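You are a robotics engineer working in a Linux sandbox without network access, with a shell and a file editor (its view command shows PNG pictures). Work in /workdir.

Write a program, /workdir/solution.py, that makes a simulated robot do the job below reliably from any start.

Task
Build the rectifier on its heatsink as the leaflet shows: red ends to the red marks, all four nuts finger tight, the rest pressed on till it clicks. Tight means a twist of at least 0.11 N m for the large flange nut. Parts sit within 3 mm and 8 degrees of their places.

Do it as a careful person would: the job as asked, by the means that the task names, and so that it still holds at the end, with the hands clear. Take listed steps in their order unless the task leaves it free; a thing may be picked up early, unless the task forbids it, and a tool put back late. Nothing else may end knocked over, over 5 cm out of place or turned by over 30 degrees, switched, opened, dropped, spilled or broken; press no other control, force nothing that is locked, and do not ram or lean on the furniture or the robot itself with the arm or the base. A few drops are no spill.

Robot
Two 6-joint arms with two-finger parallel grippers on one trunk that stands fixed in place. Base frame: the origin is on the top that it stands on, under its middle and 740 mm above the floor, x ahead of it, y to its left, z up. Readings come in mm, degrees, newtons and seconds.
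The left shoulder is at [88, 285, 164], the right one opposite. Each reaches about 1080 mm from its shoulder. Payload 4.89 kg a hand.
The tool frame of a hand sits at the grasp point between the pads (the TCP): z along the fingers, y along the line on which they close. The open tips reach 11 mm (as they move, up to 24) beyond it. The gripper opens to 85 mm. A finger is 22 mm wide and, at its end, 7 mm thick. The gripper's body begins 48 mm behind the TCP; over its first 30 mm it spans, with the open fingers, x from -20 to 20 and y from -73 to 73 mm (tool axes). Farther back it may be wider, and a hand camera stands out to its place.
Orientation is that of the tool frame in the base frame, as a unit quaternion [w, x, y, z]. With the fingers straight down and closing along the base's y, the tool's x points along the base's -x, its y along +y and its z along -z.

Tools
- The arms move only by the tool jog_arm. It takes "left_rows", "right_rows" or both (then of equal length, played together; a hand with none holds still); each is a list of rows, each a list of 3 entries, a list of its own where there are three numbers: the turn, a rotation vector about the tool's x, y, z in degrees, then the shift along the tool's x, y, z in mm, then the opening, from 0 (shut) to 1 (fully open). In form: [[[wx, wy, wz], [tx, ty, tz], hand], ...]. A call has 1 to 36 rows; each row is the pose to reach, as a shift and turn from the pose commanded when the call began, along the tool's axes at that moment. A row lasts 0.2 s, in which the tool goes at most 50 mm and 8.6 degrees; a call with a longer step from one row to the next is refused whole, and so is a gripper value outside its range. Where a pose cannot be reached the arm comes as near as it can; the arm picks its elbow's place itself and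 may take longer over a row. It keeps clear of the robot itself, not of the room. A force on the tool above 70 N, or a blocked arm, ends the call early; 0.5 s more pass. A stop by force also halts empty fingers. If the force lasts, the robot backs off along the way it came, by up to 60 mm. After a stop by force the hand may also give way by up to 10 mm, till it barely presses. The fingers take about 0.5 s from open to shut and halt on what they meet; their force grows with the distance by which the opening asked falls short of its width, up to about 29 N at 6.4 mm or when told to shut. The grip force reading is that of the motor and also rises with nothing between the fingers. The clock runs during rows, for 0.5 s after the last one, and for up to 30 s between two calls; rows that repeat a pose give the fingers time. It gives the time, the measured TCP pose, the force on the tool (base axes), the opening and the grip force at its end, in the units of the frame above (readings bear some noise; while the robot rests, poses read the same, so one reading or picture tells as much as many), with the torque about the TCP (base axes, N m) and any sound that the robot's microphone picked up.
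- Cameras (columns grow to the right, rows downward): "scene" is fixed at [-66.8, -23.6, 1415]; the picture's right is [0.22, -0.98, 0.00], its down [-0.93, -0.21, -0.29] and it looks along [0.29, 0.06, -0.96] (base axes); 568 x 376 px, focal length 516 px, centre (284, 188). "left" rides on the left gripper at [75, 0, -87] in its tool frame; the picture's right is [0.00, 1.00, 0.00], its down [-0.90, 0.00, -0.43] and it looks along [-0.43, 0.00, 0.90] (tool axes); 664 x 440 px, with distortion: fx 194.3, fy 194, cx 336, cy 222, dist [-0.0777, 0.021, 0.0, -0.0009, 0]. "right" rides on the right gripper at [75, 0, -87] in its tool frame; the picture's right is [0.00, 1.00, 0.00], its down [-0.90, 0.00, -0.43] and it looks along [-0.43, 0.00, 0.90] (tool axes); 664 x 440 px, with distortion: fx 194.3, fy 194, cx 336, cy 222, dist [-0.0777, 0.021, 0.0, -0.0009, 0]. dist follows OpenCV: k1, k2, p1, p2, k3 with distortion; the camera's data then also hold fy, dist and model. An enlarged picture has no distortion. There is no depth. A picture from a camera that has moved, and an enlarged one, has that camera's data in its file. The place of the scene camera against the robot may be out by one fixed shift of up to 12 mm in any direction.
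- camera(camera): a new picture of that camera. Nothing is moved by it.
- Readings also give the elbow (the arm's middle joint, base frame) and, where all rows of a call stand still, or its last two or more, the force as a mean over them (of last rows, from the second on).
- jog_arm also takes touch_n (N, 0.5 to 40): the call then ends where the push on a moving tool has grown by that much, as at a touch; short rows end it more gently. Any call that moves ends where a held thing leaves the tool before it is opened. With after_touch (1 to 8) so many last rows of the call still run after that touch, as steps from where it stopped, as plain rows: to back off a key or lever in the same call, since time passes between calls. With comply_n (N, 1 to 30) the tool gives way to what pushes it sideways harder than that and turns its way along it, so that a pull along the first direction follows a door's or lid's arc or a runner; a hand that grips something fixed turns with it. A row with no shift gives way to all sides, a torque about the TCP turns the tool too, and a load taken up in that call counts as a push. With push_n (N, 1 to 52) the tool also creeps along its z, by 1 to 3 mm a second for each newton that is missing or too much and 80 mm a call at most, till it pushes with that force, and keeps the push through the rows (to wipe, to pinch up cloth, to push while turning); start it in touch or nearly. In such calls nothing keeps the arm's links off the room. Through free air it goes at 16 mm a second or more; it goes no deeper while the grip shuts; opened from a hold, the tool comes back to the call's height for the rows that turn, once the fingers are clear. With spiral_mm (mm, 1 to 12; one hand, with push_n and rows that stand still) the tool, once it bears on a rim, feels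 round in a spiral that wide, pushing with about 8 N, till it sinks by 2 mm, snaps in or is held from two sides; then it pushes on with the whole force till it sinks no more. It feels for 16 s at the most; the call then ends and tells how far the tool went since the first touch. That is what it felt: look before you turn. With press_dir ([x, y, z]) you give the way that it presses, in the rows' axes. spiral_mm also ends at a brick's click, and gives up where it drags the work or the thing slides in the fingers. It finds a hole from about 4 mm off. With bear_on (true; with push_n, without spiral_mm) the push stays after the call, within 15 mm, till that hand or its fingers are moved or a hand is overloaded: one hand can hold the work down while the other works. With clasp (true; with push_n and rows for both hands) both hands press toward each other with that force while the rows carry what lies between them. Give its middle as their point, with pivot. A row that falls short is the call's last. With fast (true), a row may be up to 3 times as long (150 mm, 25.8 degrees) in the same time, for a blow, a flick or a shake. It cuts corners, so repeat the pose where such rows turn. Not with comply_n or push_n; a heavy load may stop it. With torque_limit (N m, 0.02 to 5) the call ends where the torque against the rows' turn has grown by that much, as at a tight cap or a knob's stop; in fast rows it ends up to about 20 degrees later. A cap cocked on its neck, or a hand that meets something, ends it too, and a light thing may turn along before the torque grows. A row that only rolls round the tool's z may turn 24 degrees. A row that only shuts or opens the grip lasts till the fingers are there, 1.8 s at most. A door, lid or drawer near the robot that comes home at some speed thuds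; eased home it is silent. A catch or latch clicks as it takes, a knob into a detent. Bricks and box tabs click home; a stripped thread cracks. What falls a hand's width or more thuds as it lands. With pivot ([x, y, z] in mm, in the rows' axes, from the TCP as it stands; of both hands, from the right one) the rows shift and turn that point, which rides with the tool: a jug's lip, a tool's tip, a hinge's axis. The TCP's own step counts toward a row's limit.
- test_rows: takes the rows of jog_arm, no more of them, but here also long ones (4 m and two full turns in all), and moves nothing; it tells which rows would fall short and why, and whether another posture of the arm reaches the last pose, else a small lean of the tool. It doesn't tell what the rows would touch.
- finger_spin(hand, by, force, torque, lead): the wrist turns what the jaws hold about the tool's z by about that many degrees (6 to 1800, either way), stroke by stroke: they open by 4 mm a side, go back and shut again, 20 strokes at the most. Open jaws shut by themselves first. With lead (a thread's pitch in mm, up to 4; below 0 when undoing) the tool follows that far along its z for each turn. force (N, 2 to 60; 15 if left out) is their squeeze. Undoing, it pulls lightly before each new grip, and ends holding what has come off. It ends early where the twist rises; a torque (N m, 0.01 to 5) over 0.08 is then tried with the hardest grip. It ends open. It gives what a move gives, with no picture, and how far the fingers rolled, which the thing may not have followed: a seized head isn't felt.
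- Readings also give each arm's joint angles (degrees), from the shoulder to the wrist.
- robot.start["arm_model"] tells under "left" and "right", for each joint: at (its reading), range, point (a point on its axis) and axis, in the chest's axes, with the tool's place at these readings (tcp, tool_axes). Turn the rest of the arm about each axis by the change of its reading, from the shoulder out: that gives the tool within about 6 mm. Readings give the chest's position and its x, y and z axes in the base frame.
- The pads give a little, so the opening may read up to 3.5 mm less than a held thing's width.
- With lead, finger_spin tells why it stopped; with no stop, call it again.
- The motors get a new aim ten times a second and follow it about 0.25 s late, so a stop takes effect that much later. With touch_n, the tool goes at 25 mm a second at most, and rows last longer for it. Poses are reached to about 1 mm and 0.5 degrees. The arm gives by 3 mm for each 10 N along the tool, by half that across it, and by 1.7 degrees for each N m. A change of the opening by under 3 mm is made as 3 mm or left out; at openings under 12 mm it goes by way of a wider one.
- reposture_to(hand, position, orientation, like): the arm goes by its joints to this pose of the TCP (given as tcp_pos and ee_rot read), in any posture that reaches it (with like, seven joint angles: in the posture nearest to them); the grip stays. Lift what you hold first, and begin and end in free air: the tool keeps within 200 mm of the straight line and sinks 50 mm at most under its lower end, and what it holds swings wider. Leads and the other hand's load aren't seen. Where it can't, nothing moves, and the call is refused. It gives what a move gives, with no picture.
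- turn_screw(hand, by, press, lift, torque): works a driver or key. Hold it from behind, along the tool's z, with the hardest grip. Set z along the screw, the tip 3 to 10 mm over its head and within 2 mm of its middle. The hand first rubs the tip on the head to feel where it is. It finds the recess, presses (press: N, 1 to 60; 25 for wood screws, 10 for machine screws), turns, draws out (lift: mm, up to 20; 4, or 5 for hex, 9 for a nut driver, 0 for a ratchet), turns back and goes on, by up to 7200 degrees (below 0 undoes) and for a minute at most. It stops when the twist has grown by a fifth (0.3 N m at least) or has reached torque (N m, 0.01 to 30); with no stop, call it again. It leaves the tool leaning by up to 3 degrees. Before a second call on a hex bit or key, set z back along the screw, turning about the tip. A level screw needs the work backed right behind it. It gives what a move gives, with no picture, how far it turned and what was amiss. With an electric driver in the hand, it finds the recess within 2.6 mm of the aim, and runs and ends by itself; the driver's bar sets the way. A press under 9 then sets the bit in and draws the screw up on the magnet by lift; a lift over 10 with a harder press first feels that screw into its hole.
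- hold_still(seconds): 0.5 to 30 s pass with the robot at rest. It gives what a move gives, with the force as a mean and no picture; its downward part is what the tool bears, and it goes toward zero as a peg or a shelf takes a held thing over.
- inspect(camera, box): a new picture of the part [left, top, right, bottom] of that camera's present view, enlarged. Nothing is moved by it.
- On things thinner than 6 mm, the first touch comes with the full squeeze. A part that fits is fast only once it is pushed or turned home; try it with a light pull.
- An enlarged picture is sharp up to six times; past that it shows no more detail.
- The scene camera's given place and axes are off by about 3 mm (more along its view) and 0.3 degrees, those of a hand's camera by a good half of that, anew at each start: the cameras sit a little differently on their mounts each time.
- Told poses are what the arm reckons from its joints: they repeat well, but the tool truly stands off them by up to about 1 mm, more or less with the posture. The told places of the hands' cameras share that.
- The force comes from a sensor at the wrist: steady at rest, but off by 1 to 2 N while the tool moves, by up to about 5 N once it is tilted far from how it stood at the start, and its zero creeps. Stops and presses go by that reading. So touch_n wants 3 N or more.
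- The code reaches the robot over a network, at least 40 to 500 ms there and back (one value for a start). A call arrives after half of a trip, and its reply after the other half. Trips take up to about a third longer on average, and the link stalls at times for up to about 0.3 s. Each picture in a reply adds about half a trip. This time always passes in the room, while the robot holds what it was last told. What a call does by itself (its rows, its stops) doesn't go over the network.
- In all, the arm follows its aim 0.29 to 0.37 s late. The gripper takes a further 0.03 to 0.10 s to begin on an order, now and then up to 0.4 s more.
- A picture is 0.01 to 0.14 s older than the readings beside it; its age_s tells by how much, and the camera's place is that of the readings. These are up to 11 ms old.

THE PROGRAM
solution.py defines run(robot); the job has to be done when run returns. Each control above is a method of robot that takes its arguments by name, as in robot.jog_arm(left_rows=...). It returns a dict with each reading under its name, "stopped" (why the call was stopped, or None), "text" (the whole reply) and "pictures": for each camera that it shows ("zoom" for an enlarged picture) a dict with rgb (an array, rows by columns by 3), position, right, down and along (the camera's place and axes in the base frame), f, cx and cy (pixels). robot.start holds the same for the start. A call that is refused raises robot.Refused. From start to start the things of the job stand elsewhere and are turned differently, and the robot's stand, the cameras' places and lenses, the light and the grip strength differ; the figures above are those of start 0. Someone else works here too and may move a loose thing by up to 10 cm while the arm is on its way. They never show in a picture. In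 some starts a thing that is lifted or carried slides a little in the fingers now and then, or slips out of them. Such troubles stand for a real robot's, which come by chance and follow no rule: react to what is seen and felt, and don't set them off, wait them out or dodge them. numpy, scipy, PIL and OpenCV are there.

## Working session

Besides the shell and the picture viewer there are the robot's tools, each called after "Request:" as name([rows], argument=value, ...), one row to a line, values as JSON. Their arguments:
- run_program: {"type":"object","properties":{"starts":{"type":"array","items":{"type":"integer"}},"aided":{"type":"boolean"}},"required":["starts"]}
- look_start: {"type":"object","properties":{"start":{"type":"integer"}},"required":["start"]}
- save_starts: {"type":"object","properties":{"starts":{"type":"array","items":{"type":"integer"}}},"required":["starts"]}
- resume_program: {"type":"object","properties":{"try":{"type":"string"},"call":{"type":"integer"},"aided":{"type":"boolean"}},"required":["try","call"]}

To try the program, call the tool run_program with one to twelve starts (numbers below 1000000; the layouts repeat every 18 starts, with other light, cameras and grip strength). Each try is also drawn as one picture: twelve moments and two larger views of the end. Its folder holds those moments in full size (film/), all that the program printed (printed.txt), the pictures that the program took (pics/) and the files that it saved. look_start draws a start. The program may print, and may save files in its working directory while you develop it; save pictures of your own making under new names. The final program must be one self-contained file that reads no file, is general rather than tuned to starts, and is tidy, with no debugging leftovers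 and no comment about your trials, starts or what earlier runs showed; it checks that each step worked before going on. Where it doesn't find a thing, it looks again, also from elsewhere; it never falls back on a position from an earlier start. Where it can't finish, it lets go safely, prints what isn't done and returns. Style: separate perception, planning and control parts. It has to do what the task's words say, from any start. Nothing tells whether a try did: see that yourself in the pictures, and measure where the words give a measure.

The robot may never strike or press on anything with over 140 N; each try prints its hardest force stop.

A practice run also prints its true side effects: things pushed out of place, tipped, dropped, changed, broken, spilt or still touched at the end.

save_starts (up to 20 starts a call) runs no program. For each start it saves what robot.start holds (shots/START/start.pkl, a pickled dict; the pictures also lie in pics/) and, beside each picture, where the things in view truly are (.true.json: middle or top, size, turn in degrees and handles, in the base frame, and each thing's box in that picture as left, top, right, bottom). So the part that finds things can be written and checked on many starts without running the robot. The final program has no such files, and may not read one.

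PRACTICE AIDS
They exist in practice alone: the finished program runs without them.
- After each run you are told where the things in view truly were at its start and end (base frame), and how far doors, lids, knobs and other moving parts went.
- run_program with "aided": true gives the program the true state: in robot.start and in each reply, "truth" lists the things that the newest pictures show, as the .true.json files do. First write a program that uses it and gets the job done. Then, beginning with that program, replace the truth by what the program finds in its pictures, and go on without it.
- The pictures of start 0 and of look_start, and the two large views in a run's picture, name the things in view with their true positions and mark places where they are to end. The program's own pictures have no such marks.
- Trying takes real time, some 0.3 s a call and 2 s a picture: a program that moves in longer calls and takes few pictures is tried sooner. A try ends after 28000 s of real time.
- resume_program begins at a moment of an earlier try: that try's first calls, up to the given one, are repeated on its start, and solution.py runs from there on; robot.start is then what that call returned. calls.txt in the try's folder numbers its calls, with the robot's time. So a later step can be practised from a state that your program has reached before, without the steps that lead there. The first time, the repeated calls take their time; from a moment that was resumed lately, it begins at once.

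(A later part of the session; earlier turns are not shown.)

Request:
run_program(starts=[210,211,212,213,214,215,216,217,218,219,220,221])

```text
start 210: the program ran to its end; ended at 1162 s after 395 calls; force stops 0; side effects: none; picture: runs/044_start210/film.png
truly, at the start (base frame, mm): red sleeved link middle [470.0, 91.0, 28.0], turned 107.0 degrees; black sleeved link middle [232.0, 358.0, 29.0], turned -2.0 degrees; diode module middle [415.0, 492.0, 18.0], turned 11.0 degrees; large flange nut middle [333.0, -51.0, 6.0], turned 174.0 degrees; diode module middle [126.0, 122.0, 18.0], turned 29.0 degrees; large flange nut middle [373.0, -113.0, 6.0], turned 55.0 degrees; large flange nut middle [196.0, 125.0, 6.0], turned -87.0 degrees; terminal boot middle [237.0, -133.0, 14.0], turned -156.0 degrees; current sensor middle [162.0, -78.0, 9.0], turned -72.0 degrees; thermal switch middle [382.0, -16.0, 10.0], turned 38.0 degrees; snubber capacitor middle [180.0, 36.0, 13.0], turned 51.0 degrees; leaflet middle [622.0, 106.0, 133.0], turned -90.0 degrees; finned heatsink middle [315.0, 125.0, 33.0], turned -90.0 degrees; link rest middle [333.0, 316.0, 7.0], turned -87.0 degrees; amp meter middle [330.0, -450.0, 12.0], turned -96.0 degrees; vent grille middle [415.0, -500.0, 8.0], turned -87.0 degrees
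truly, at the end (base frame, mm): red sleeved link middle [295.0, 107.0, 93.0], turned -90.0 degrees; black sleeved link middle [335.0, 143.0, 93.0], turned 90.0 degrees; diode module middle [315.0, 89.0, 64.0], turned -90.0 degrees; large flange nut middle [295.0, 89.0, 81.0], turned 4.0 degrees; diode module middle [315.0, 161.0, 64.0], turned -90.0 degrees; large flange nut middle [335.0, 161.0, 81.0], turned -143.0 degrees; terminal boot middle [295.0, 40.0, 104.0], turned -90.0 degrees; current sensor middle [335.0, 210.0, 99.0], turned -90.0 degrees; thermal switch middle [350.0, 47.0, 56.0], turned 95.0 degrees; snubber capacitor middle [279.0, 203.0, 59.0], turned 90.0 degrees
first diode module: done
second diode module: done
snubber capacitor: done
thermal switch: done
red link: done
black link: it does not go over the studs
black link: it does not go over the studs
black link: done
nut 1: done
nut 2: done
nut 3: done
nut 4: done
terminal boot: done
current sensor: done

start 211: the program ran to its end; ended at 1052 s after 295 calls; force stops 0; side effects: none; picture: runs/044_start211/film.png
truly, at the start (base frame, mm): red sleeved link middle [334.0, 334.0, 21.0], turned -17.0 degrees; black sleeved link middle [448.0, 23.0, 21.0], turned -86.0 degrees; diode module middle [155.0, 139.0, 18.0], turned -58.0 degrees; large flange nut middle [242.0, -364.0, 6.0], turned -98.0 degrees; large flange nut middle [27.0, -224.0, 6.0], turned -169.0 degrees; diode module middle [97.0, -118.0, 18.0], turned -35.0 degrees; large flange nut middle [400.0, 9.0, 6.0], turned 9.0 degrees; large flange nut middle [439.0, -215.0, 6.0], turned 118.0 degrees; terminal boot middle [275.0, -201.0, 14.0], turned -137.0 degrees; current sensor middle [411.0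, -302.0, 9.0], turned 90.0 degrees; thermal switch middle [434.0, -135.0, 10.0], turned -130.0 degrees; snubber capacitor middle [367.0, -173.0, 13.0], turned -3.0 degrees; leaflet middle [579.0, -25.0, 133.0], turned -90.0 degrees; link rest middle [360.0, 210.0, 7.0], turned -90.0 degrees; finned heatsink middle [265.0, -25.0, 33.0], turned -90.0 degrees
truly, at the end (base frame, mm): red sleeved link middle [245.0, -43.0, 93.0], turned -90.0 degrees; black sleeved link middle [284.0, -6.0, 93.0], turned 90.0 degrees; diode module middle [265.0, -61.0, 64.0], turned -90.0 degrees; large flange nut middle [285.0, -61.0, 81.0], turned 66.0 degrees; large flange nut middle [245.0, 11.0, 81.0], turned -24.0 degrees; diode module middle [265.0, 11.0, 64.0], turned -90.0 degrees; large flange nut middle [285.0, 11.0, 81.0], turned -143.0 degrees; large flange nut middle [245.0, -61.0, 81.0], turned -154.0 degrees; terminal boot middle [245.0, -110.0, 104.0], turned -90.0 degrees; current sensor middle [284.0, 61.0, 99.0], turned 90.0 degrees; thermal switch middle [300.0, -103.0, 56.0], turned -130.0 degrees; snubber capacitor middle [229.0, 53.0, 59.0], turned 90.0 degrees
first diode module: done
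second diode module: done
snubber capacitor: done
thermal switch: done
red link: done
black link: done
nut 1: done
nut 2: done
nut 3: done
nut 4: done
terminal boot: done
current sensor: done

start 212: the program ran to its end; ended at 993 s after 300 calls; force stops 0; side effects: none; picture: runs/044_start212/film.png
truly, at the start (base frame, mm): red sleeved link middle [236.0, 241.0, 21.0], turned 175.0 degrees; black sleeved link middle [454.0, 276.0, 21.0], turned -152.0 degrees; diode module middle [152.0, -205.0, 18.0], turned 158.0 degrees; large flange nut middle [434.0, -142.0, 6.0], turned 1.0 degrees; large flange nut middle [462.0, -257.0, 6.0], turned 58.0 degrees; diode module middle [197.0, 74.0, 18.0], turned 3.0 degrees; large flange nut middle [185.0, -89.0, 6.0], turned 50.0 degrees; large flange nut middle [524.0, -361.0, 6.0], turned -60.0 degrees; terminal boot middle [336.0, -313.0, 14.0], turned 59.0 degrees; current sensor middle [183.0, -22.0, 9.0], turned 90.0 degrees; thermal switch middle [343.0, -276.0, 10.0], turned 16.0 degrees; snubber capacitor middle [408.0, -227.0, 13.0], turned 49.0 degrees; leaflet middle [601.0, -87.0, 133.0], turned -90.0 degrees; link rest middle [410.0, 160.0, 7.0], turned -90.0 degrees; finned heatsink middle [315.0, -75.0, 33.0], turned -90.0 degrees
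truly, at the end (base frame, mm): red sleeved link middle [295.0, -92.0, 93.0], turned -90.0 degrees; black sleeved link middle [335.0, -56.0, 93.0], turned 90.0 degrees; diode module middle [315.0, -38.0, 64.0], turned -90.0 degrees; large flange nut middle [295.0, -38.0, 81.0], turned 155.0 degrees; large flange nut middle [295.0, -111.0, 81.0], turned -115.0 degrees; diode module middle [315.0, -110.0, 64.0], turned -90.0 degrees; large flange nut middle [335.0, -38.0, 81.0], turned 159.0 degrees; large flange nut middle [335.0, -110.0, 81.0], turned 155.0 degrees; terminal boot middle [295.0, -159.0, 104.0], turned 90.0 degrees; current sensor middle [335.0, 11.0, 99.0], turned 90.0 degrees; thermal switch middle [350.0, -152.0, 56.0], turned 47.0 degrees; snubber capacitor middle [279.0, 4.0, 59.0], turned -90.0 degrees
first diode module: done
second diode module: done
snubber capacitor: done
thermal switch: done
red link: it does not go over the studs
red link: done
black link: done
nut 1: done
nut 2: done
nut 3: done
nut 4: done
terminal boot: done
current sensor: done

start 213: the program ran to its end; ended at 1002 s after 321 calls; force stops 0; side effects: none; picture: runs/044_start213/film.png
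truly, at the start (base frame, mm): red sleeved link middle [408.0, 175.0, 21.0], turned -131.0 degrees; black sleeved link middle [429.0, 413.0, 21.0], turned -97.0 degrees; diode module middle [127.0, 274.0, 18.0], turned 128.0 degrees; large flange nut middle [349.0, -179.0, 6.0], turned 116.0 degrees; diode module middle [206.0, 375.0, 18.0], turned 110.0 degrees; terminal boot middle [341.0, -45.0, 14.0], turned -26.0 degrees; current sensor middle [93.0, -86.0, 9.0], turned 180.0 degrees; thermal switch middle [393.0, -41.0, 10.0], turned 120.0 degrees; snubber capacitor middle [117.0, 148.0, 13.0], turned -72.0 degrees; leaflet middle [579.0, 175.0, 133.0], turned -90.0 degrees; link rest middle [359.0, 361.0, 7.0], turned -85.0 degrees
truly, at the end (base frame, mm): red sleeved link middle [245.0, 157.0, 93.0], turned -90.0 degrees; black sleeved link middle [285.0, 193.0, 93.0], turned 90.0 degrees; diode module middle [264.0, 139.0, 64.0], turned -90.0 degrees; large flange nut middle [244.0, 139.0, 81.0], turned -146.0 degrees; large flange nut middle [284.0, 211.0, 81.0], turned 154.0 degrees; diode module middle [264.0, 211.0, 64.0], turned -90.0 degrees; large flange nut middle [244.0, 211.0, 81.0], turned -176.0 degrees; terminal boot middle [245.0, 90.0, 104.0], turned -90.0 degrees; current sensor middle [285.0, 260.0, 99.0], turned 90.0 degrees; thermal switch middle [300.0, 97.0, 56.0], turned 121.0 degrees; snubber capacitor middle [228.0, 253.0, 59.0], turned -90.0 degrees
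first diode module: done
second diode module: done
snubber capacitor: done
thermal switch: done
red link: done
black link: done
nut 1: done
nut 2: done
nut 3: done
nut 4: done
terminal boot: done
current sensor: done

start 214: the program ran to its end; ended at 1085 s after 383 calls; force stops 0; side effects: none; picture: runs/044_start214/film.png
truly, at the start (base frame, mm): red sleeved link middle [296.0, 297.0, 41.0], turned -55.0 degrees; black sleeved link middle [510.0, 441.0, 21.0], turned -93.0 degrees; diode module middle [439.0, 156.0, 18.0], turned 10.0 degrees; large flange nut middle [379.0, -193.0, 6.0], turned 44.0 degrees; large flange nut middle [208.0, -186.0, 6.0], turned -105.0 degrees; diode module middle [188.0, 356.0, 18.0], turned 172.0 degrees; large flange nut middle [176.0, -28.0, 6.0], turned 25.0 degrees; large flange nut middle [177.0, -260.0, 6.0], turned -165.0 degrees; terminal boot middle [104.0, 59.0, 14.0], turned 163.0 degrees; current sensor middle [289.0, -68.0, 9.0], turned -122.0 degrees; thermal switch middle [470.0, -144.0, 10.0], turned -68.0 degrees; snubber capacitor middle [444.0, 60.0, 13.0], turned -134.0 degrees; leaflet middle [620.0, 137.0, 133.0], turned -93.0 degrees; finned heatsink middle [315.0, 125.0, 33.0], turned -90.0 degrees; link rest middle [291.0, 335.0, 7.0], turned -91.0 degrees
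truly, at the end (base frame, mm): red sleeved link middle [296.0, 107.0, 93.0], turned -90.0 degrees; black sleeved link middle [335.0, 144.0, 93.0], turned 90.0 degrees; diode module middle [315.0, 89.0, 64.0], turned -90.0 degrees; large flange nut middle [295.0, 90.0, 81.0], turned -114.0 degrees; large flange nut middle [335.0, 162.0, 81.0], turned 22.0 degrees; diode module middle [315.0, 161.0, 64.0], turned -90.0 degrees; large flange nut middle [335.0, 89.0, 81.0], turned -143.0 degrees; large flange nut middle [295.0, 161.0, 81.0], turned 37.0 degrees; terminal boot middle [295.0, 40.0, 104.0], turned -90.0 degrees; current sensor middle [335.0, 211.0, 99.0], turned -91.0 degrees; thermal switch middle [350.0, 47.0, 56.0], turned -39.0 degrees; snubber capacitor middle [279.0, 203.0, 59.0], turned -90.0 degrees
first diode module: done
second diode module: done
snubber capacitor: done
thermal switch: done
red link: done
black link: done
nut 1: done
nut 2: done
nut 3: done
nut 4: done
terminal boot: done
current sensor: done

start 215: the program ran to its end; ended at 958 s after 307 calls; force stops 0; side effects: none; picture: runs/044_start215/film.png
truly, at the start (base frame, mm): red sleeved link middle [332.0, 278.0, 35.0], turned -94.0 degrees; black sleeved link middle [366.0, 433.0, 21.0], turned -17.0 degrees; diode module middle [233.0, 247.0, 18.0], turned -75.0 degrees; large flange nut middle [249.0, -98.0, 6.0], turned 159.0 degrees; diode module middle [223.0, 409.0, 18.0], turned -28.0 degrees; large flange nut middle [324.0, -303.0, 6.0], turned -82.0 degrees; large flange nut middle [315.0, -106.0, 6.0], turned 176.0 degrees; terminal boot middle [158.0, -232.0, 14.0], turned 130.0 degrees; current sensor middle [357.0, -163.0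, 9.0], turned 37.0 degrees; thermal switch middle [412.0, 111.0, 10.0], turned -106.0 degrees; snubber capacitor middle [156.0, -148.0, 13.0], turned -27.0 degrees; leaflet middle [560.0, 133.0, 133.0], turned -85.0 degrees; link rest middle [359.0, 274.0, 7.0], turned -94.0 degrees; finned heatsink middle [265.0, 75.0, 33.0], turned -90.0 degrees
truly, at the end (base frame, mm): red sleeved link middle [245.0, 57.0, 93.0], turned -90.0 degrees; black sleeved link middle [285.0, 93.0, 93.0], turned 90.0 degrees; diode module middle [265.0, 39.0, 64.0], turned -90.0 degrees; large flange nut middle [285.0, 39.0, 81.0], turned -61.0 degrees; diode module middle [265.0, 111.0, 64.0], turned -90.0 degrees; large flange nut middle [245.0, 39.0, 81.0], turned 31.0 degrees; large flange nut middle [245.0, 111.0, 81.0], turned 5.0 degrees; terminal boot middle [246.0, -10.0, 104.0], turned 90.0 degrees; current sensor middle [285.0, 160.0, 99.0], turned 89.0 degrees; thermal switch middle [300.0, -3.0, 56.0], turned -105.0 degrees; snubber capacitor middle [228.0, 153.0, 59.0], turned 90.0 degrees
first diode module: the part has left the fingers
first diode module: done
second diode module: done
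snubber capacitor: done
thermal switch: done
red link: done
black link: done
nut 1: done
nut 2: done
nut 3: done
nut 4: done
terminal boot: done
current sensor: done

start 216: the program ran to its end; ended at 1175 s after 334 calls; force stops 0; side effects: none; picture: runs/044_start216/film.png
truly, at the start (base frame, mm): red sleeved link middle [389.0, 455.0, 32.0], turned 129.0 degrees; black sleeved link middle [451.0, 250.0, 21.0], turned 94.0 degrees; diode module middle [186.0, 390.0, 18.0], turned -138.0 degrees; large flange nut middle [376.0, -82.0, 6.0], turned 52.0 degrees; large flange nut middle [113.0, 136.0, 6.0], turned 118.0 degrees; diode module middle [154.0, 227.0, 18.0], turned 63.0 degrees; large flange nut middle [409.0, -212.0, 6.0], turned 65.0 degrees; large flange nut middle [422.0, 71.0, 6.0], turned 23.0 degrees; terminal boot middle [243.0, -121.0, 14.0], turned -146.0 degrees; current sensor middle [211.0, -71.0, 9.0], turned 59.0 degrees; thermal switch middle [364.0, -161.0, 10.0], turned 39.0 degrees; snubber capacitor middle [121.0, -246.0, 13.0], turned -53.0 degrees; leaflet middle [623.0, 157.0, 133.0], turned -91.0 degrees; link rest middle [442.0, 376.0, 7.0], turned -101.0 degrees; finned heatsink middle [315.0, 125.0, 33.0], turned -90.0 degrees
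truly, at the end (base frame, mm): red sleeved link middle [295.0, 107.0, 93.0], turned -90.0 degrees; black sleeved link middle [335.0, 143.0, 93.0], turned 90.0 degrees; diode module middle [315.0, 161.0, 64.0], turned -89.0 degrees; large flange nut middle [335.0, 161.0, 81.0], turned -114.0 degrees; large flange nut middle [295.0, 161.0, 81.0], turned -54.0 degrees; diode module middle [315.0, 89.0, 64.0], turned -89.0 degrees; large flange nut middle [335.0, 89.0, 81.0], turned -116.0 degrees; large flange nut middle [295.0, 89.0, 81.0], turned 123.0 degrees; terminal boot middle [295.0, 40.0, 104.0], turned -90.0 degrees; current sensor middle [335.0, 210.0, 99.0], turned 90.0 degrees; thermal switch middle [350.0, 47.0, 56.0], turned 101.0 degrees; snubber capacitor middle [279.0, 203.0, 59.0], turned -89.0 degrees
first diode module: done
second diode module: the spot for the part is not free
second diode module: done
snubber capacitor: done
thermal switch: done
red link: done
black link: done
nut 1: done
nut 2: done
nut 3: done
nut 4: done
terminal boot: done
current sensor: done

start 217: the program ran to its end; ended at 1057 s after 313 calls; force stops 0; side effects: none; picture: runs/044_start217/film.png
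truly, at the start (base frame, mm): red sleeved link middle [450.0, 380.0, 21.0], turned -165.0 degrees; black sleeved link middle [460.0, 41.0, 21.0], turned -52.0 degrees; diode module middle [164.0, -39.0, 18.0], turned 166.0 degrees; large flange nut middle [316.0, -302.0, 6.0], turned 135.0 degrees; large flange nut middle [383.0, -271.0, 6.0], turned 64.0 degrees; diode module middle [273.0, 334.0, 18.0], turned -24.0 degrees; large flange nut middle [308.0, 171.0, 6.0], turned 85.0 degrees; large flange nut middle [476.0, -224.0, 6.0], turned 20.0 degrees; terminal boot middle [357.0, -179.0, 14.0], turned -108.0 degrees; current sensor middle [159.0, -273.0, 9.0], turned -101.0 degrees; thermal switch middle [264.0, -257.0, 10.0], turned -146.0 degrees; snubber capacitor middle [217.0, -295.0, 13.0], turned -173.0 degrees; leaflet middle [629.0, 3.0, 133.0], turned -90.0 degrees; link rest middle [410.0, 260.0, 7.0], turned -90.0 degrees; finned heatsink middle [315.0, 25.0, 33.0], turned -90.0 degrees
truly, at the end (base frame, mm): red sleeved link middle [295.0, 6.0, 93.0], turned -90.0 degrees; black sleeved link middle [335.0, 43.0, 93.0], turned 90.0 degrees; diode module middle [315.0, 61.0, 64.0], turned -90.0 degrees; large flange nut middle [295.0, 61.0, 81.0], turned -65.0 degrees; large flange nut middle [335.0, 60.0, 81.0], turned -121.0 degrees; diode module middle [315.0, -11.0, 64.0], turned -90.0 degrees; large flange nut middle [335.0, -11.0, 81.0], turned -67.0 degrees; large flange nut middle [295.0, -11.0, 81.0], turned -176.0 degrees; terminal boot middle [295.0, -60.0, 104.0], turned -90.0 degrees; current sensor middle [335.0, 109.0, 99.0], turned -90.0 degrees; thermal switch middle [350.0, -53.0, 56.0], turned -147.0 degrees; snubber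 capacitor middle [279.0, 103.0, 59.0], turned 90.0 degrees
first diode module: done
second diode module: done
snubber capacitor: done
thermal switch: done
red link: done
black link: done
nut 1: done
nut 2: done
nut 3: done
nut 4: done
terminal boot: done
current sensor: done

start 218: the program ran to its end; ended at 1209 s after 345 calls; force stops 0; side effects: none; picture: runs/044_start218/film.png
truly, at the start (base frame, mm): red sleeved link middle [226.0, 363.0, 21.0], turned -14.0 degrees; black sleeved link middle [489.0, 233.0, 21.0], turned -98.0 degrees; diode module middle [125.0, 74.0, 18.0], turned 143.0 degrees; diode module middle [280.0, 285.0, 18.0], turned -90.0 degrees; large flange nut middle [265.0, -117.0, 6.0], turned 43.0 degrees; terminal boot middle [421.0, -164.0, 14.0], turned 169.0 degrees; thermal switch middle [492.0, -69.0, 10.0], turned 3.0 degrees; snubber capacitor middle [466.0, -16.0, 13.0], turned -128.0 degrees; leaflet middle [629.0, 25.0, 133.0], turned -90.0 degrees; vent grille middle [415.0, -600.0, 8.0], turned -87.0 degrees; link rest middle [410.0, 260.0, 7.0], turned -90.0 degrees; amp meter middle [330.0, -550.0, 12.0], turned -96.0 degrees; leaflet middle [629.0, -795.0, 133.0], turned -90.0 degrees; finned heatsink middle [315.0, 25.0, 33.0], turned -90.0 degrees; large knob middle [330.0, -635.0, 9.0], turned -65.0 degrees
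truly, at the end (base frame, mm): red sleeved link middle [295.0, 7.0, 93.0], turned -90.0 degrees; black sleeved link middle [334.0, 43.0, 93.0], turned 90.0 degrees; diode module middle [315.0, -11.0, 64.0], turned -90.0 degrees; large flange nut middle [335.0, 61.0, 81.0], turned -123.0 degrees; diode module middle [315.0, 61.0, 64.0], turned -90.0 degrees; large flange nut middle [295.0, 61.0, 81.0], turned -57.0 degrees; terminal boot middle [296.0, -60.0, 104.0], turned 90.0 degrees; current sensor middle [334.0, 110.0, 99.0], turned 90.0 degrees; thermal switch middle [350.0, -53.0, 56.0], turned 65.0 degrees; snubber capacitor middle [279.0, 103.0, 59.0], turned -90.0 degrees
first diode module: the part has left the fingers
first diode module: done
second diode module: done
snubber capacitor: done
thermal switch: done
red link: it does not go over the studs
red link: done
black link: done
nut 1: done
nut 2: done
nut 3: done
nut 4: done
terminal boot: done
current sensor: done

start 219: the program ran to its end; ended at 1039 s after 330 calls; force stops 0; side effects: none; picture: runs/044_start219/film.png
truly, at the start (base frame, mm): red sleeved link middle [155.0, 137.0, 21.0], turned -1.0 degrees; black sleeved link middle [449.0, 289.0, 21.0], turned -167.0 degrees; diode module middle [113.0, 36.0, 18.0], turned 6.0 degrees; large flange nut middle [288.0, -310.0, 6.0], turned -113.0 degrees; large flange nut middle [497.0, -157.0, 6.0], turned -21.0 degrees; diode module middle [111.0, 236.0, 18.0], turned -175.0 degrees; large flange nut middle [359.0, -245.0, 6.0], turned 110.0 degrees; large flange nut middle [477.0, -80.0, 6.0], turned 178.0 degrees; terminal boot middle [390.0, -291.0, 14.0], turned -167.0 degrees; current sensor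 middle [435.0, -127.0, 9.0], turned 74.0 degrees; thermal switch middle [431.0, -185.0, 10.0], turned -158.0 degrees; snubber capacitor middle [197.0, -105.0, 13.0], turned -57.0 degrees; leaflet middle [629.0, -75.0, 133.0], turned -90.0 degrees; finned heatsink middle [315.0, -75.0, 33.0], turned -90.0 degrees; link rest middle [410.0, 160.0, 7.0], turned -90.0 degrees; amp meter middle [330.0, -650.0, 12.0], turned -96.0 degrees
truly, at the end (base frame, mm): red sleeved link middle [295.0, -93.0, 93.0], turned -90.0 degrees; black sleeved link middle [335.0, -56.0, 93.0], turned 90.0 degrees; diode module middle [315.0, -39.0, 64.0], turned -89.0 degrees; large flange nut middle [335.0, -111.0, 81.0], turned 36.0 degrees; large flange nut middle [295.0, -39.0, 81.0], turned 127.0 degrees; diode module middle [315.0, -111.0, 64.0], turned -90.0 degrees; large flange nut middle [295.0, -111.0, 81.0], turned -82.0 degrees; large flange nut middle [335.0, -38.0, 81.0], turned -68.0 degrees; terminal boot middle [295.0, -160.0, 104.0], turned 90.0 degrees; current sensor middle [335.0, 10.0, 99.0], turned 90.0 degrees; thermal switch middle [350.0, -152.0, 56.0], turned -157.0 degrees; snubber capacitor middle [279.0, 3.0, 59.0], turned -90.0 degrees
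first diode module: done
second diode module: done
snubber capacitor: done
thermal switch: done
red link: done
black link: the part has left the fingers
black link: done
nut 1: done
nut 2: done
nut 3: done
nut 4: done
terminal boot: done
current sensor: done

start 220: the program ran to its end; ended at 1070 s after 351 calls; force stops 0; side effects: none; picture: runs/044_start220/film.png
truly, at the start (base frame, mm): red sleeved link middle [267.0, 536.0, 21.0], turned -7.0 degrees; black sleeved link middle [456.0, 261.0, 21.0], turned 71.0 degrees; diode module middle [188.0, 409.0, 18.0], turned -130.0 degrees; large flange nut middle [254.0, 27.0, 6.0], turned -47.0 degrees; large flange nut middle [416.0, 68.0, 6.0], turned -144.0 degrees; diode module middle [145.0, 187.0, 18.0], turned 89.0 degrees; large flange nut middle [418.0, 351.0, 6.0], turned 178.0 degrees; large flange nut middle [343.0, 39.0, 6.0], turned -23.0 degrees; terminal boot middle [407.0, 2.0, 14.0], turned 162.0 degrees; current sensor middle [209.0, -109.0, 9.0], turned -125.0 degrees; thermal switch middle [462.0, 92.0, 10.0], turned -50.0 degrees; snubber capacitor middle [170.0, 89.0, 13.0], turned -20.0 degrees; leaflet middle [629.0, 225.0, 133.0], turned -90.0 degrees; finned heatsink middle [315.0, 225.0, 33.0], turned -90.0 degrees; link rest middle [410.0, 460.0, 7.0], turned -90.0 degrees
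truly, at the end (base frame, mm): red sleeved link middle [295.0, 206.0, 93.0], turned -90.0 degrees; black sleeved link middle [335.0, 242.0, 93.0], turned 90.0 degrees; diode module middle [315.0, 261.0, 64.0], turned -90.0 degrees; large flange nut middle [335.0, 261.0, 81.0], turned 140.0 degrees; large flange nut middle [295.0, 188.0, 81.0], turned -21.0 degrees; diode module middle [315.0, 189.0, 64.0], turned -90.0 degrees; large flange nut middle [335.0, 189.0, 81.0], turned -55.0 degrees; large flange nut middle [295.0, 260.0, 81.0], turned 156.0 degrees; terminal boot middle [295.0, 140.0, 104.0], turned 90.0 degrees; current sensor middle [335.0, 309.0, 99.0], turned 90.0 degrees; thermal switch middle [350.0, 147.0, 56.0], turned -47.0 degrees; snubber capacitor middle [279.0, 303.0, 59.0], turned -90.0 degrees
first diode module: done
second diode module: the spot for the part is not free
second diode module: done
snubber capacitor: done
thermal switch: done
red link: done
black link: done
nut 1: done
nut 2: done
nut 3: done
nut 4: the large flange nut has slid in the fingers
nut 4: done
terminal boot: done
current sensor: done

start 221: the program ran to its end; ended at 1011 s after 324 calls; force stops 0; side effects: none; picture: runs/044_start221/film.png
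truly, at the start (base frame, mm): red sleeved link middle [150.0, 120.0, 21.0], turned -88.0 degrees; black sleeved link middle [439.0, 288.0, 11.0], turned 8.0 degrees; diode module middle [229.0, 417.0, 18.0], turned 25.0 degrees; large flange nut middle [90.0, 68.0, 6.0], turned -120.0 degrees; large flange nut middle [481.0, -37.0, 6.0], turned 81.0 degrees; diode module middle [178.0, 282.0, 18.0], turned 18.0 degrees; large flange nut middle [242.0, -9.0, 6.0], turned -146.0 degrees; large flange nut middle [483.0, 128.0, 6.0], turned -61.0 degrees; terminal boot middle [278.0, -99.0, 14.0], turned 88.0 degrees; current sensor middle [376.0, -51.0, 9.0], turned 31.0 degrees; thermal switch middle [278.0, -262.0, 10.0], turned -71.0 degrees; snubber capacitor middle [141.0, -63.0, 13.0], turned 171.0 degrees; leaflet middle [629.0, 125.0, 133.0], turned -90.0 degrees; link rest middle [417.0, 380.0, 7.0], turned -103.0 degrees
truly, at the end (base frame, mm): red sleeved link middle [295.0, 107.0, 93.0], turned -90.0 degrees; black sleeved link middle [335.0, 143.0, 93.0], turned 90.0 degrees; diode module middle [315.0, 161.0, 64.0], turned -89.0 degrees; large flange nut middle [335.0, 88.0, 81.0], turned 4.0 degrees; large flange nut middle [335.0, 161.0, 81.0], turned -115.0 degrees; diode module middle [315.0, 89.0, 64.0], turned -90.0 degrees; large flange nut middle [295.0, 89.0, 81.0], turned 64.0 degrees; terminal boot middle [295.0, 40.0, 104.0], turned 90.0 degrees; current sensor middle [335.0, 209.0, 99.0], turned 90.0 degrees; thermal switch middle [350.0, 47.0, 56.0], turned -42.0 degrees; snubber capacitor middle [279.0, 203.0, 59.0], turned 90.0 degrees
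first diode module: done
second diode module: done
snubber capacitor: done
thermal switch: done
red link: done
black link: done
nut 1: done
nut 2: done
nut 3: done
nut 4: done
terminal boot: done
current sensor: done
```

```bash
cd /workdir; cat > /tmp/m.py <<'EOF'
import glob,sys,cv2,numpy as np
run=sys.argv[1]
tiles=[]
for d in sorted(glob.glob(f'/workdir/runs/{run}_start*')):
    if d.endswith('.link'): continue
    z=sorted(glob.glob(d+'/pics/*_zoom.png'))
    im=cv2.imread(z[-3])
    s=min(480/im.shape[1],360/im.shape[0]); im=cv2.resize(im,None,fx=s,fy=s,interpolation=cv2.INTER_AREA)
    t=np.zeros((360,480,3),np.uint8); t[:im.shape[0],:im.shape[1]]=im[:360,:480]
    cv2.putText(t,d.split('start')[-1],(5,22),0,0.8,(0,255,255),2); tiles.append(t)
while len(tiles)%4: tiles.append(np.zeros_like(tiles[0]))
cv2.imwrite(f'/workdir/v/ends_{run}.png',np.vstack([np.hstack(tiles[i:i+4]) for i in range(0,len(tiles),4)]))
EOF
python3 /tmp/m.py 044; ls runs/044_start210 runs/044_start210/film
```

```text
runs/044_start210:
calls.txt
film
film.png
pics
printed.txt
solution.py

runs/044_start210/film:
00_0s.png
01_23s.png
02_73s.png
03_97s.png
04_128s.png
05_166s.png
06_232s.png
07_300s.png
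08_374s.png
09_574s.png
10_1011s.png
11_1162s.png
```

View /workdir/v/ends_044.png

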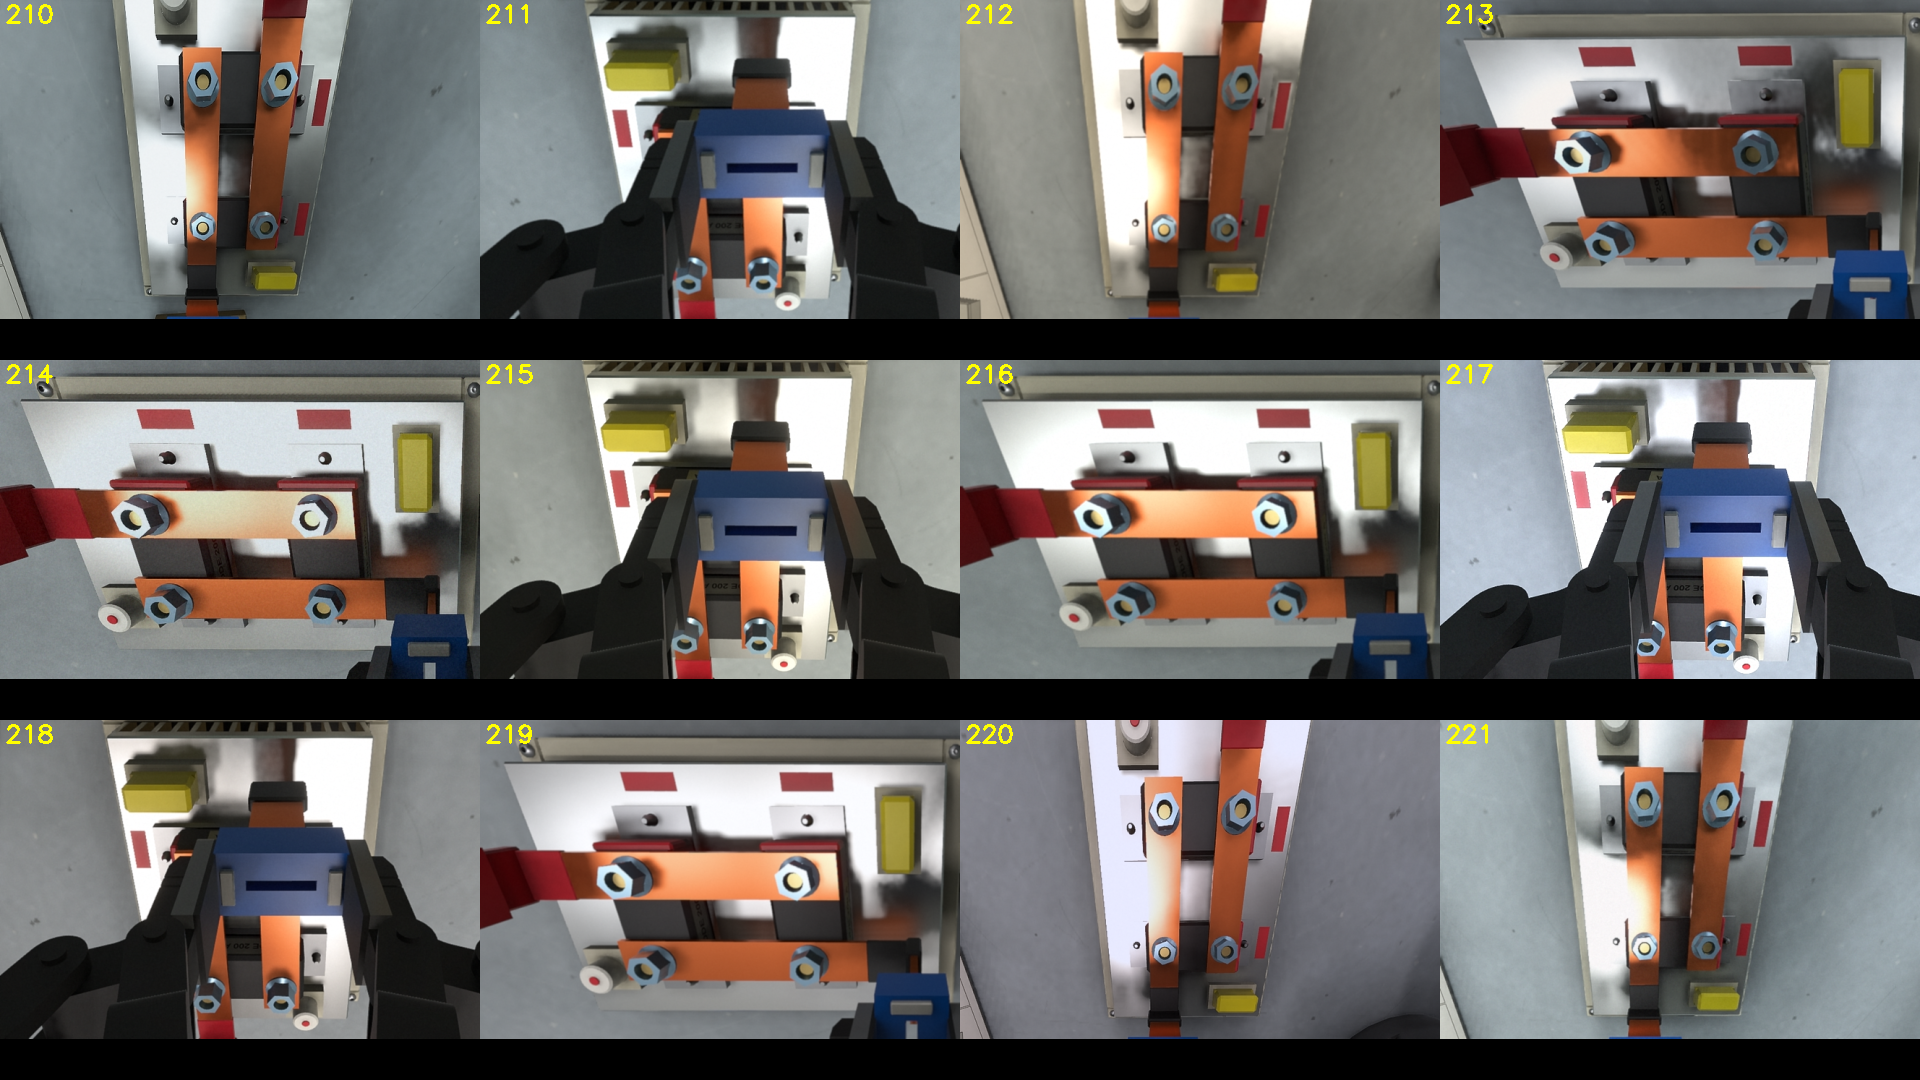

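View /workdir/runs/044_start210/film.png

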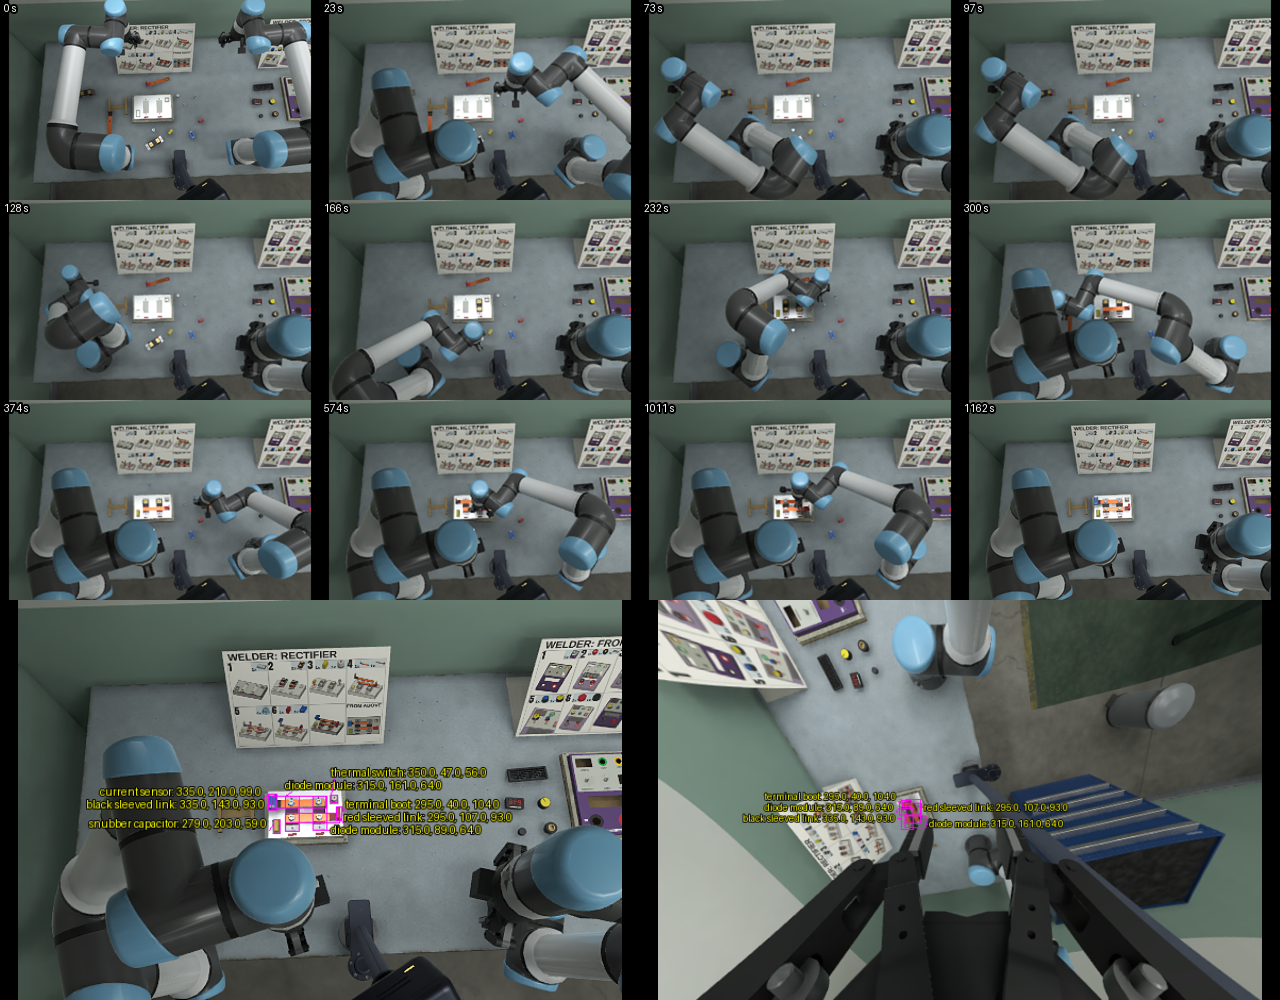

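```bash
cd /workdir; grep -l "does not go over" runs/*/printed.txt | grep -v link | tr '\n' ' '; echo; head -5 runs/044_start212/calls.txt | cut -c1-250; cat dev/tv.py | head -30; ls runs/044_start212/pics | wc -l; sed -n 95,135p runs/044_start212/calls.txt | cut -c1-220
```

```text
runs/029_start123/printed.txt runs/031_start129/printed.txt runs/031_start131/printed.txt runs/040_start205/printed.txt runs/041_start11/printed.txt runs/044_start210/printed.txt runs/044_start212/printed.txt runs/044_start218/printed.txt 
1 1.0 s jog_arm
2 2.2 s jog_arm
3 6.7 s jog_arm
4 9.5 s jog_arm
5 11.3 s jog_arm
"""compact trace view: run start [t0 t1]"""
import sys,re
run,start=int(sys.argv[1]),sys.argv[2]; t0,t1=(float(sys.argv[3]),float(sys.argv[4])) if len(sys.argv)>3 else (0,1e9)
import os
skip=sys.argv[5] if len(sys.argv)>5 else 'mount|hold_still'
for l in open(f'/workdir/runs/{run:03d}_start{start}/trace.txt'):
    m=re.match(r'\[ *([\d.]+)\]',l)
    if m and not t0<=float(m.group(1))<=t1 or re.search(skip,l): continue
    l=re.sub(r'stopped in row (\d+) \((left|right) hand\): the force on the tool changed.*',r'TOUCH r\1',l)
    l=re.sub(r'stopped in row \d+ \((left|right) hand\): it sank and bears again.*?first touch:','SANK',l)
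    l=re.sub(r"\{'by'.*?\}",'',l); l=re.sub(r'(-?\d+\.\d)\d',r'\1',l) if not re.search('known|examine|held|work|lying|placed',l) else re.sub(r'(?<=[\[ ])(-?\d+\.\d)\d(?=[,\]])(?!, \(\[)',r'\1',l)
    l=l.replace(', ',' ').replace('jog_arm ','').replace("'",'').replace('diode module','mod').replace('large flange ','').replace(' sleeved','')
    l=re.sub(r' *head pan tilt: \[.*?\]','',l)
    if re.search(r'#\d+ . \d+ {} .* w [\d.]+$',l.rstrip()) and not os.environ.get('ALL'): continue
    print(re.sub(r' +',' ',l.rstrip())[:300])
194
95 146.2 s jog_arm
96 148.0 s jog_arm
97 149.2 s jog_arm
98 150.7 s jog_arm
99 150.9 s inspect
100 153.6 s jog_arm
101 153.8 s inspect
102 154.4 s inspect
103 155.8 s jog_arm
104 156.0 s inspect
105 157.3 s jog_arm
106 158.3 s jog_arm
107 165.7 s jog_arm
108 166.9 s jog_arm
109 168.4 s jog_arm
110 173.0 s jog_arm
111 177.4 s jog_arm
112 177.7 s inspect
113 180.5 s jog_arm
114 180.7 s inspect
115 182.1 s jog_arm
116 184.3 s jog_arm
117 185.6 s jog_arm
118 187.0 s jog_arm
119 187.2 s inspect
120 191.5 s jog_arm
121 191.7 s inspect
122 192.5 s inspect
123 193.7 s jog_arm
124 193.9 s inspect
125 195.3 s jog_arm
126 197.2 s jog_arm
127 197.4 s inspect
128 198.6 s jog_arm
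129 201.3 s jog_arm
130 205.5 s jog_arm
131 207.3 s jog_arm
132 208.8 s jog_arm
133 213.1 s jog_arm
134 213.2 s inspect
135 216.6 s jog_arm
```

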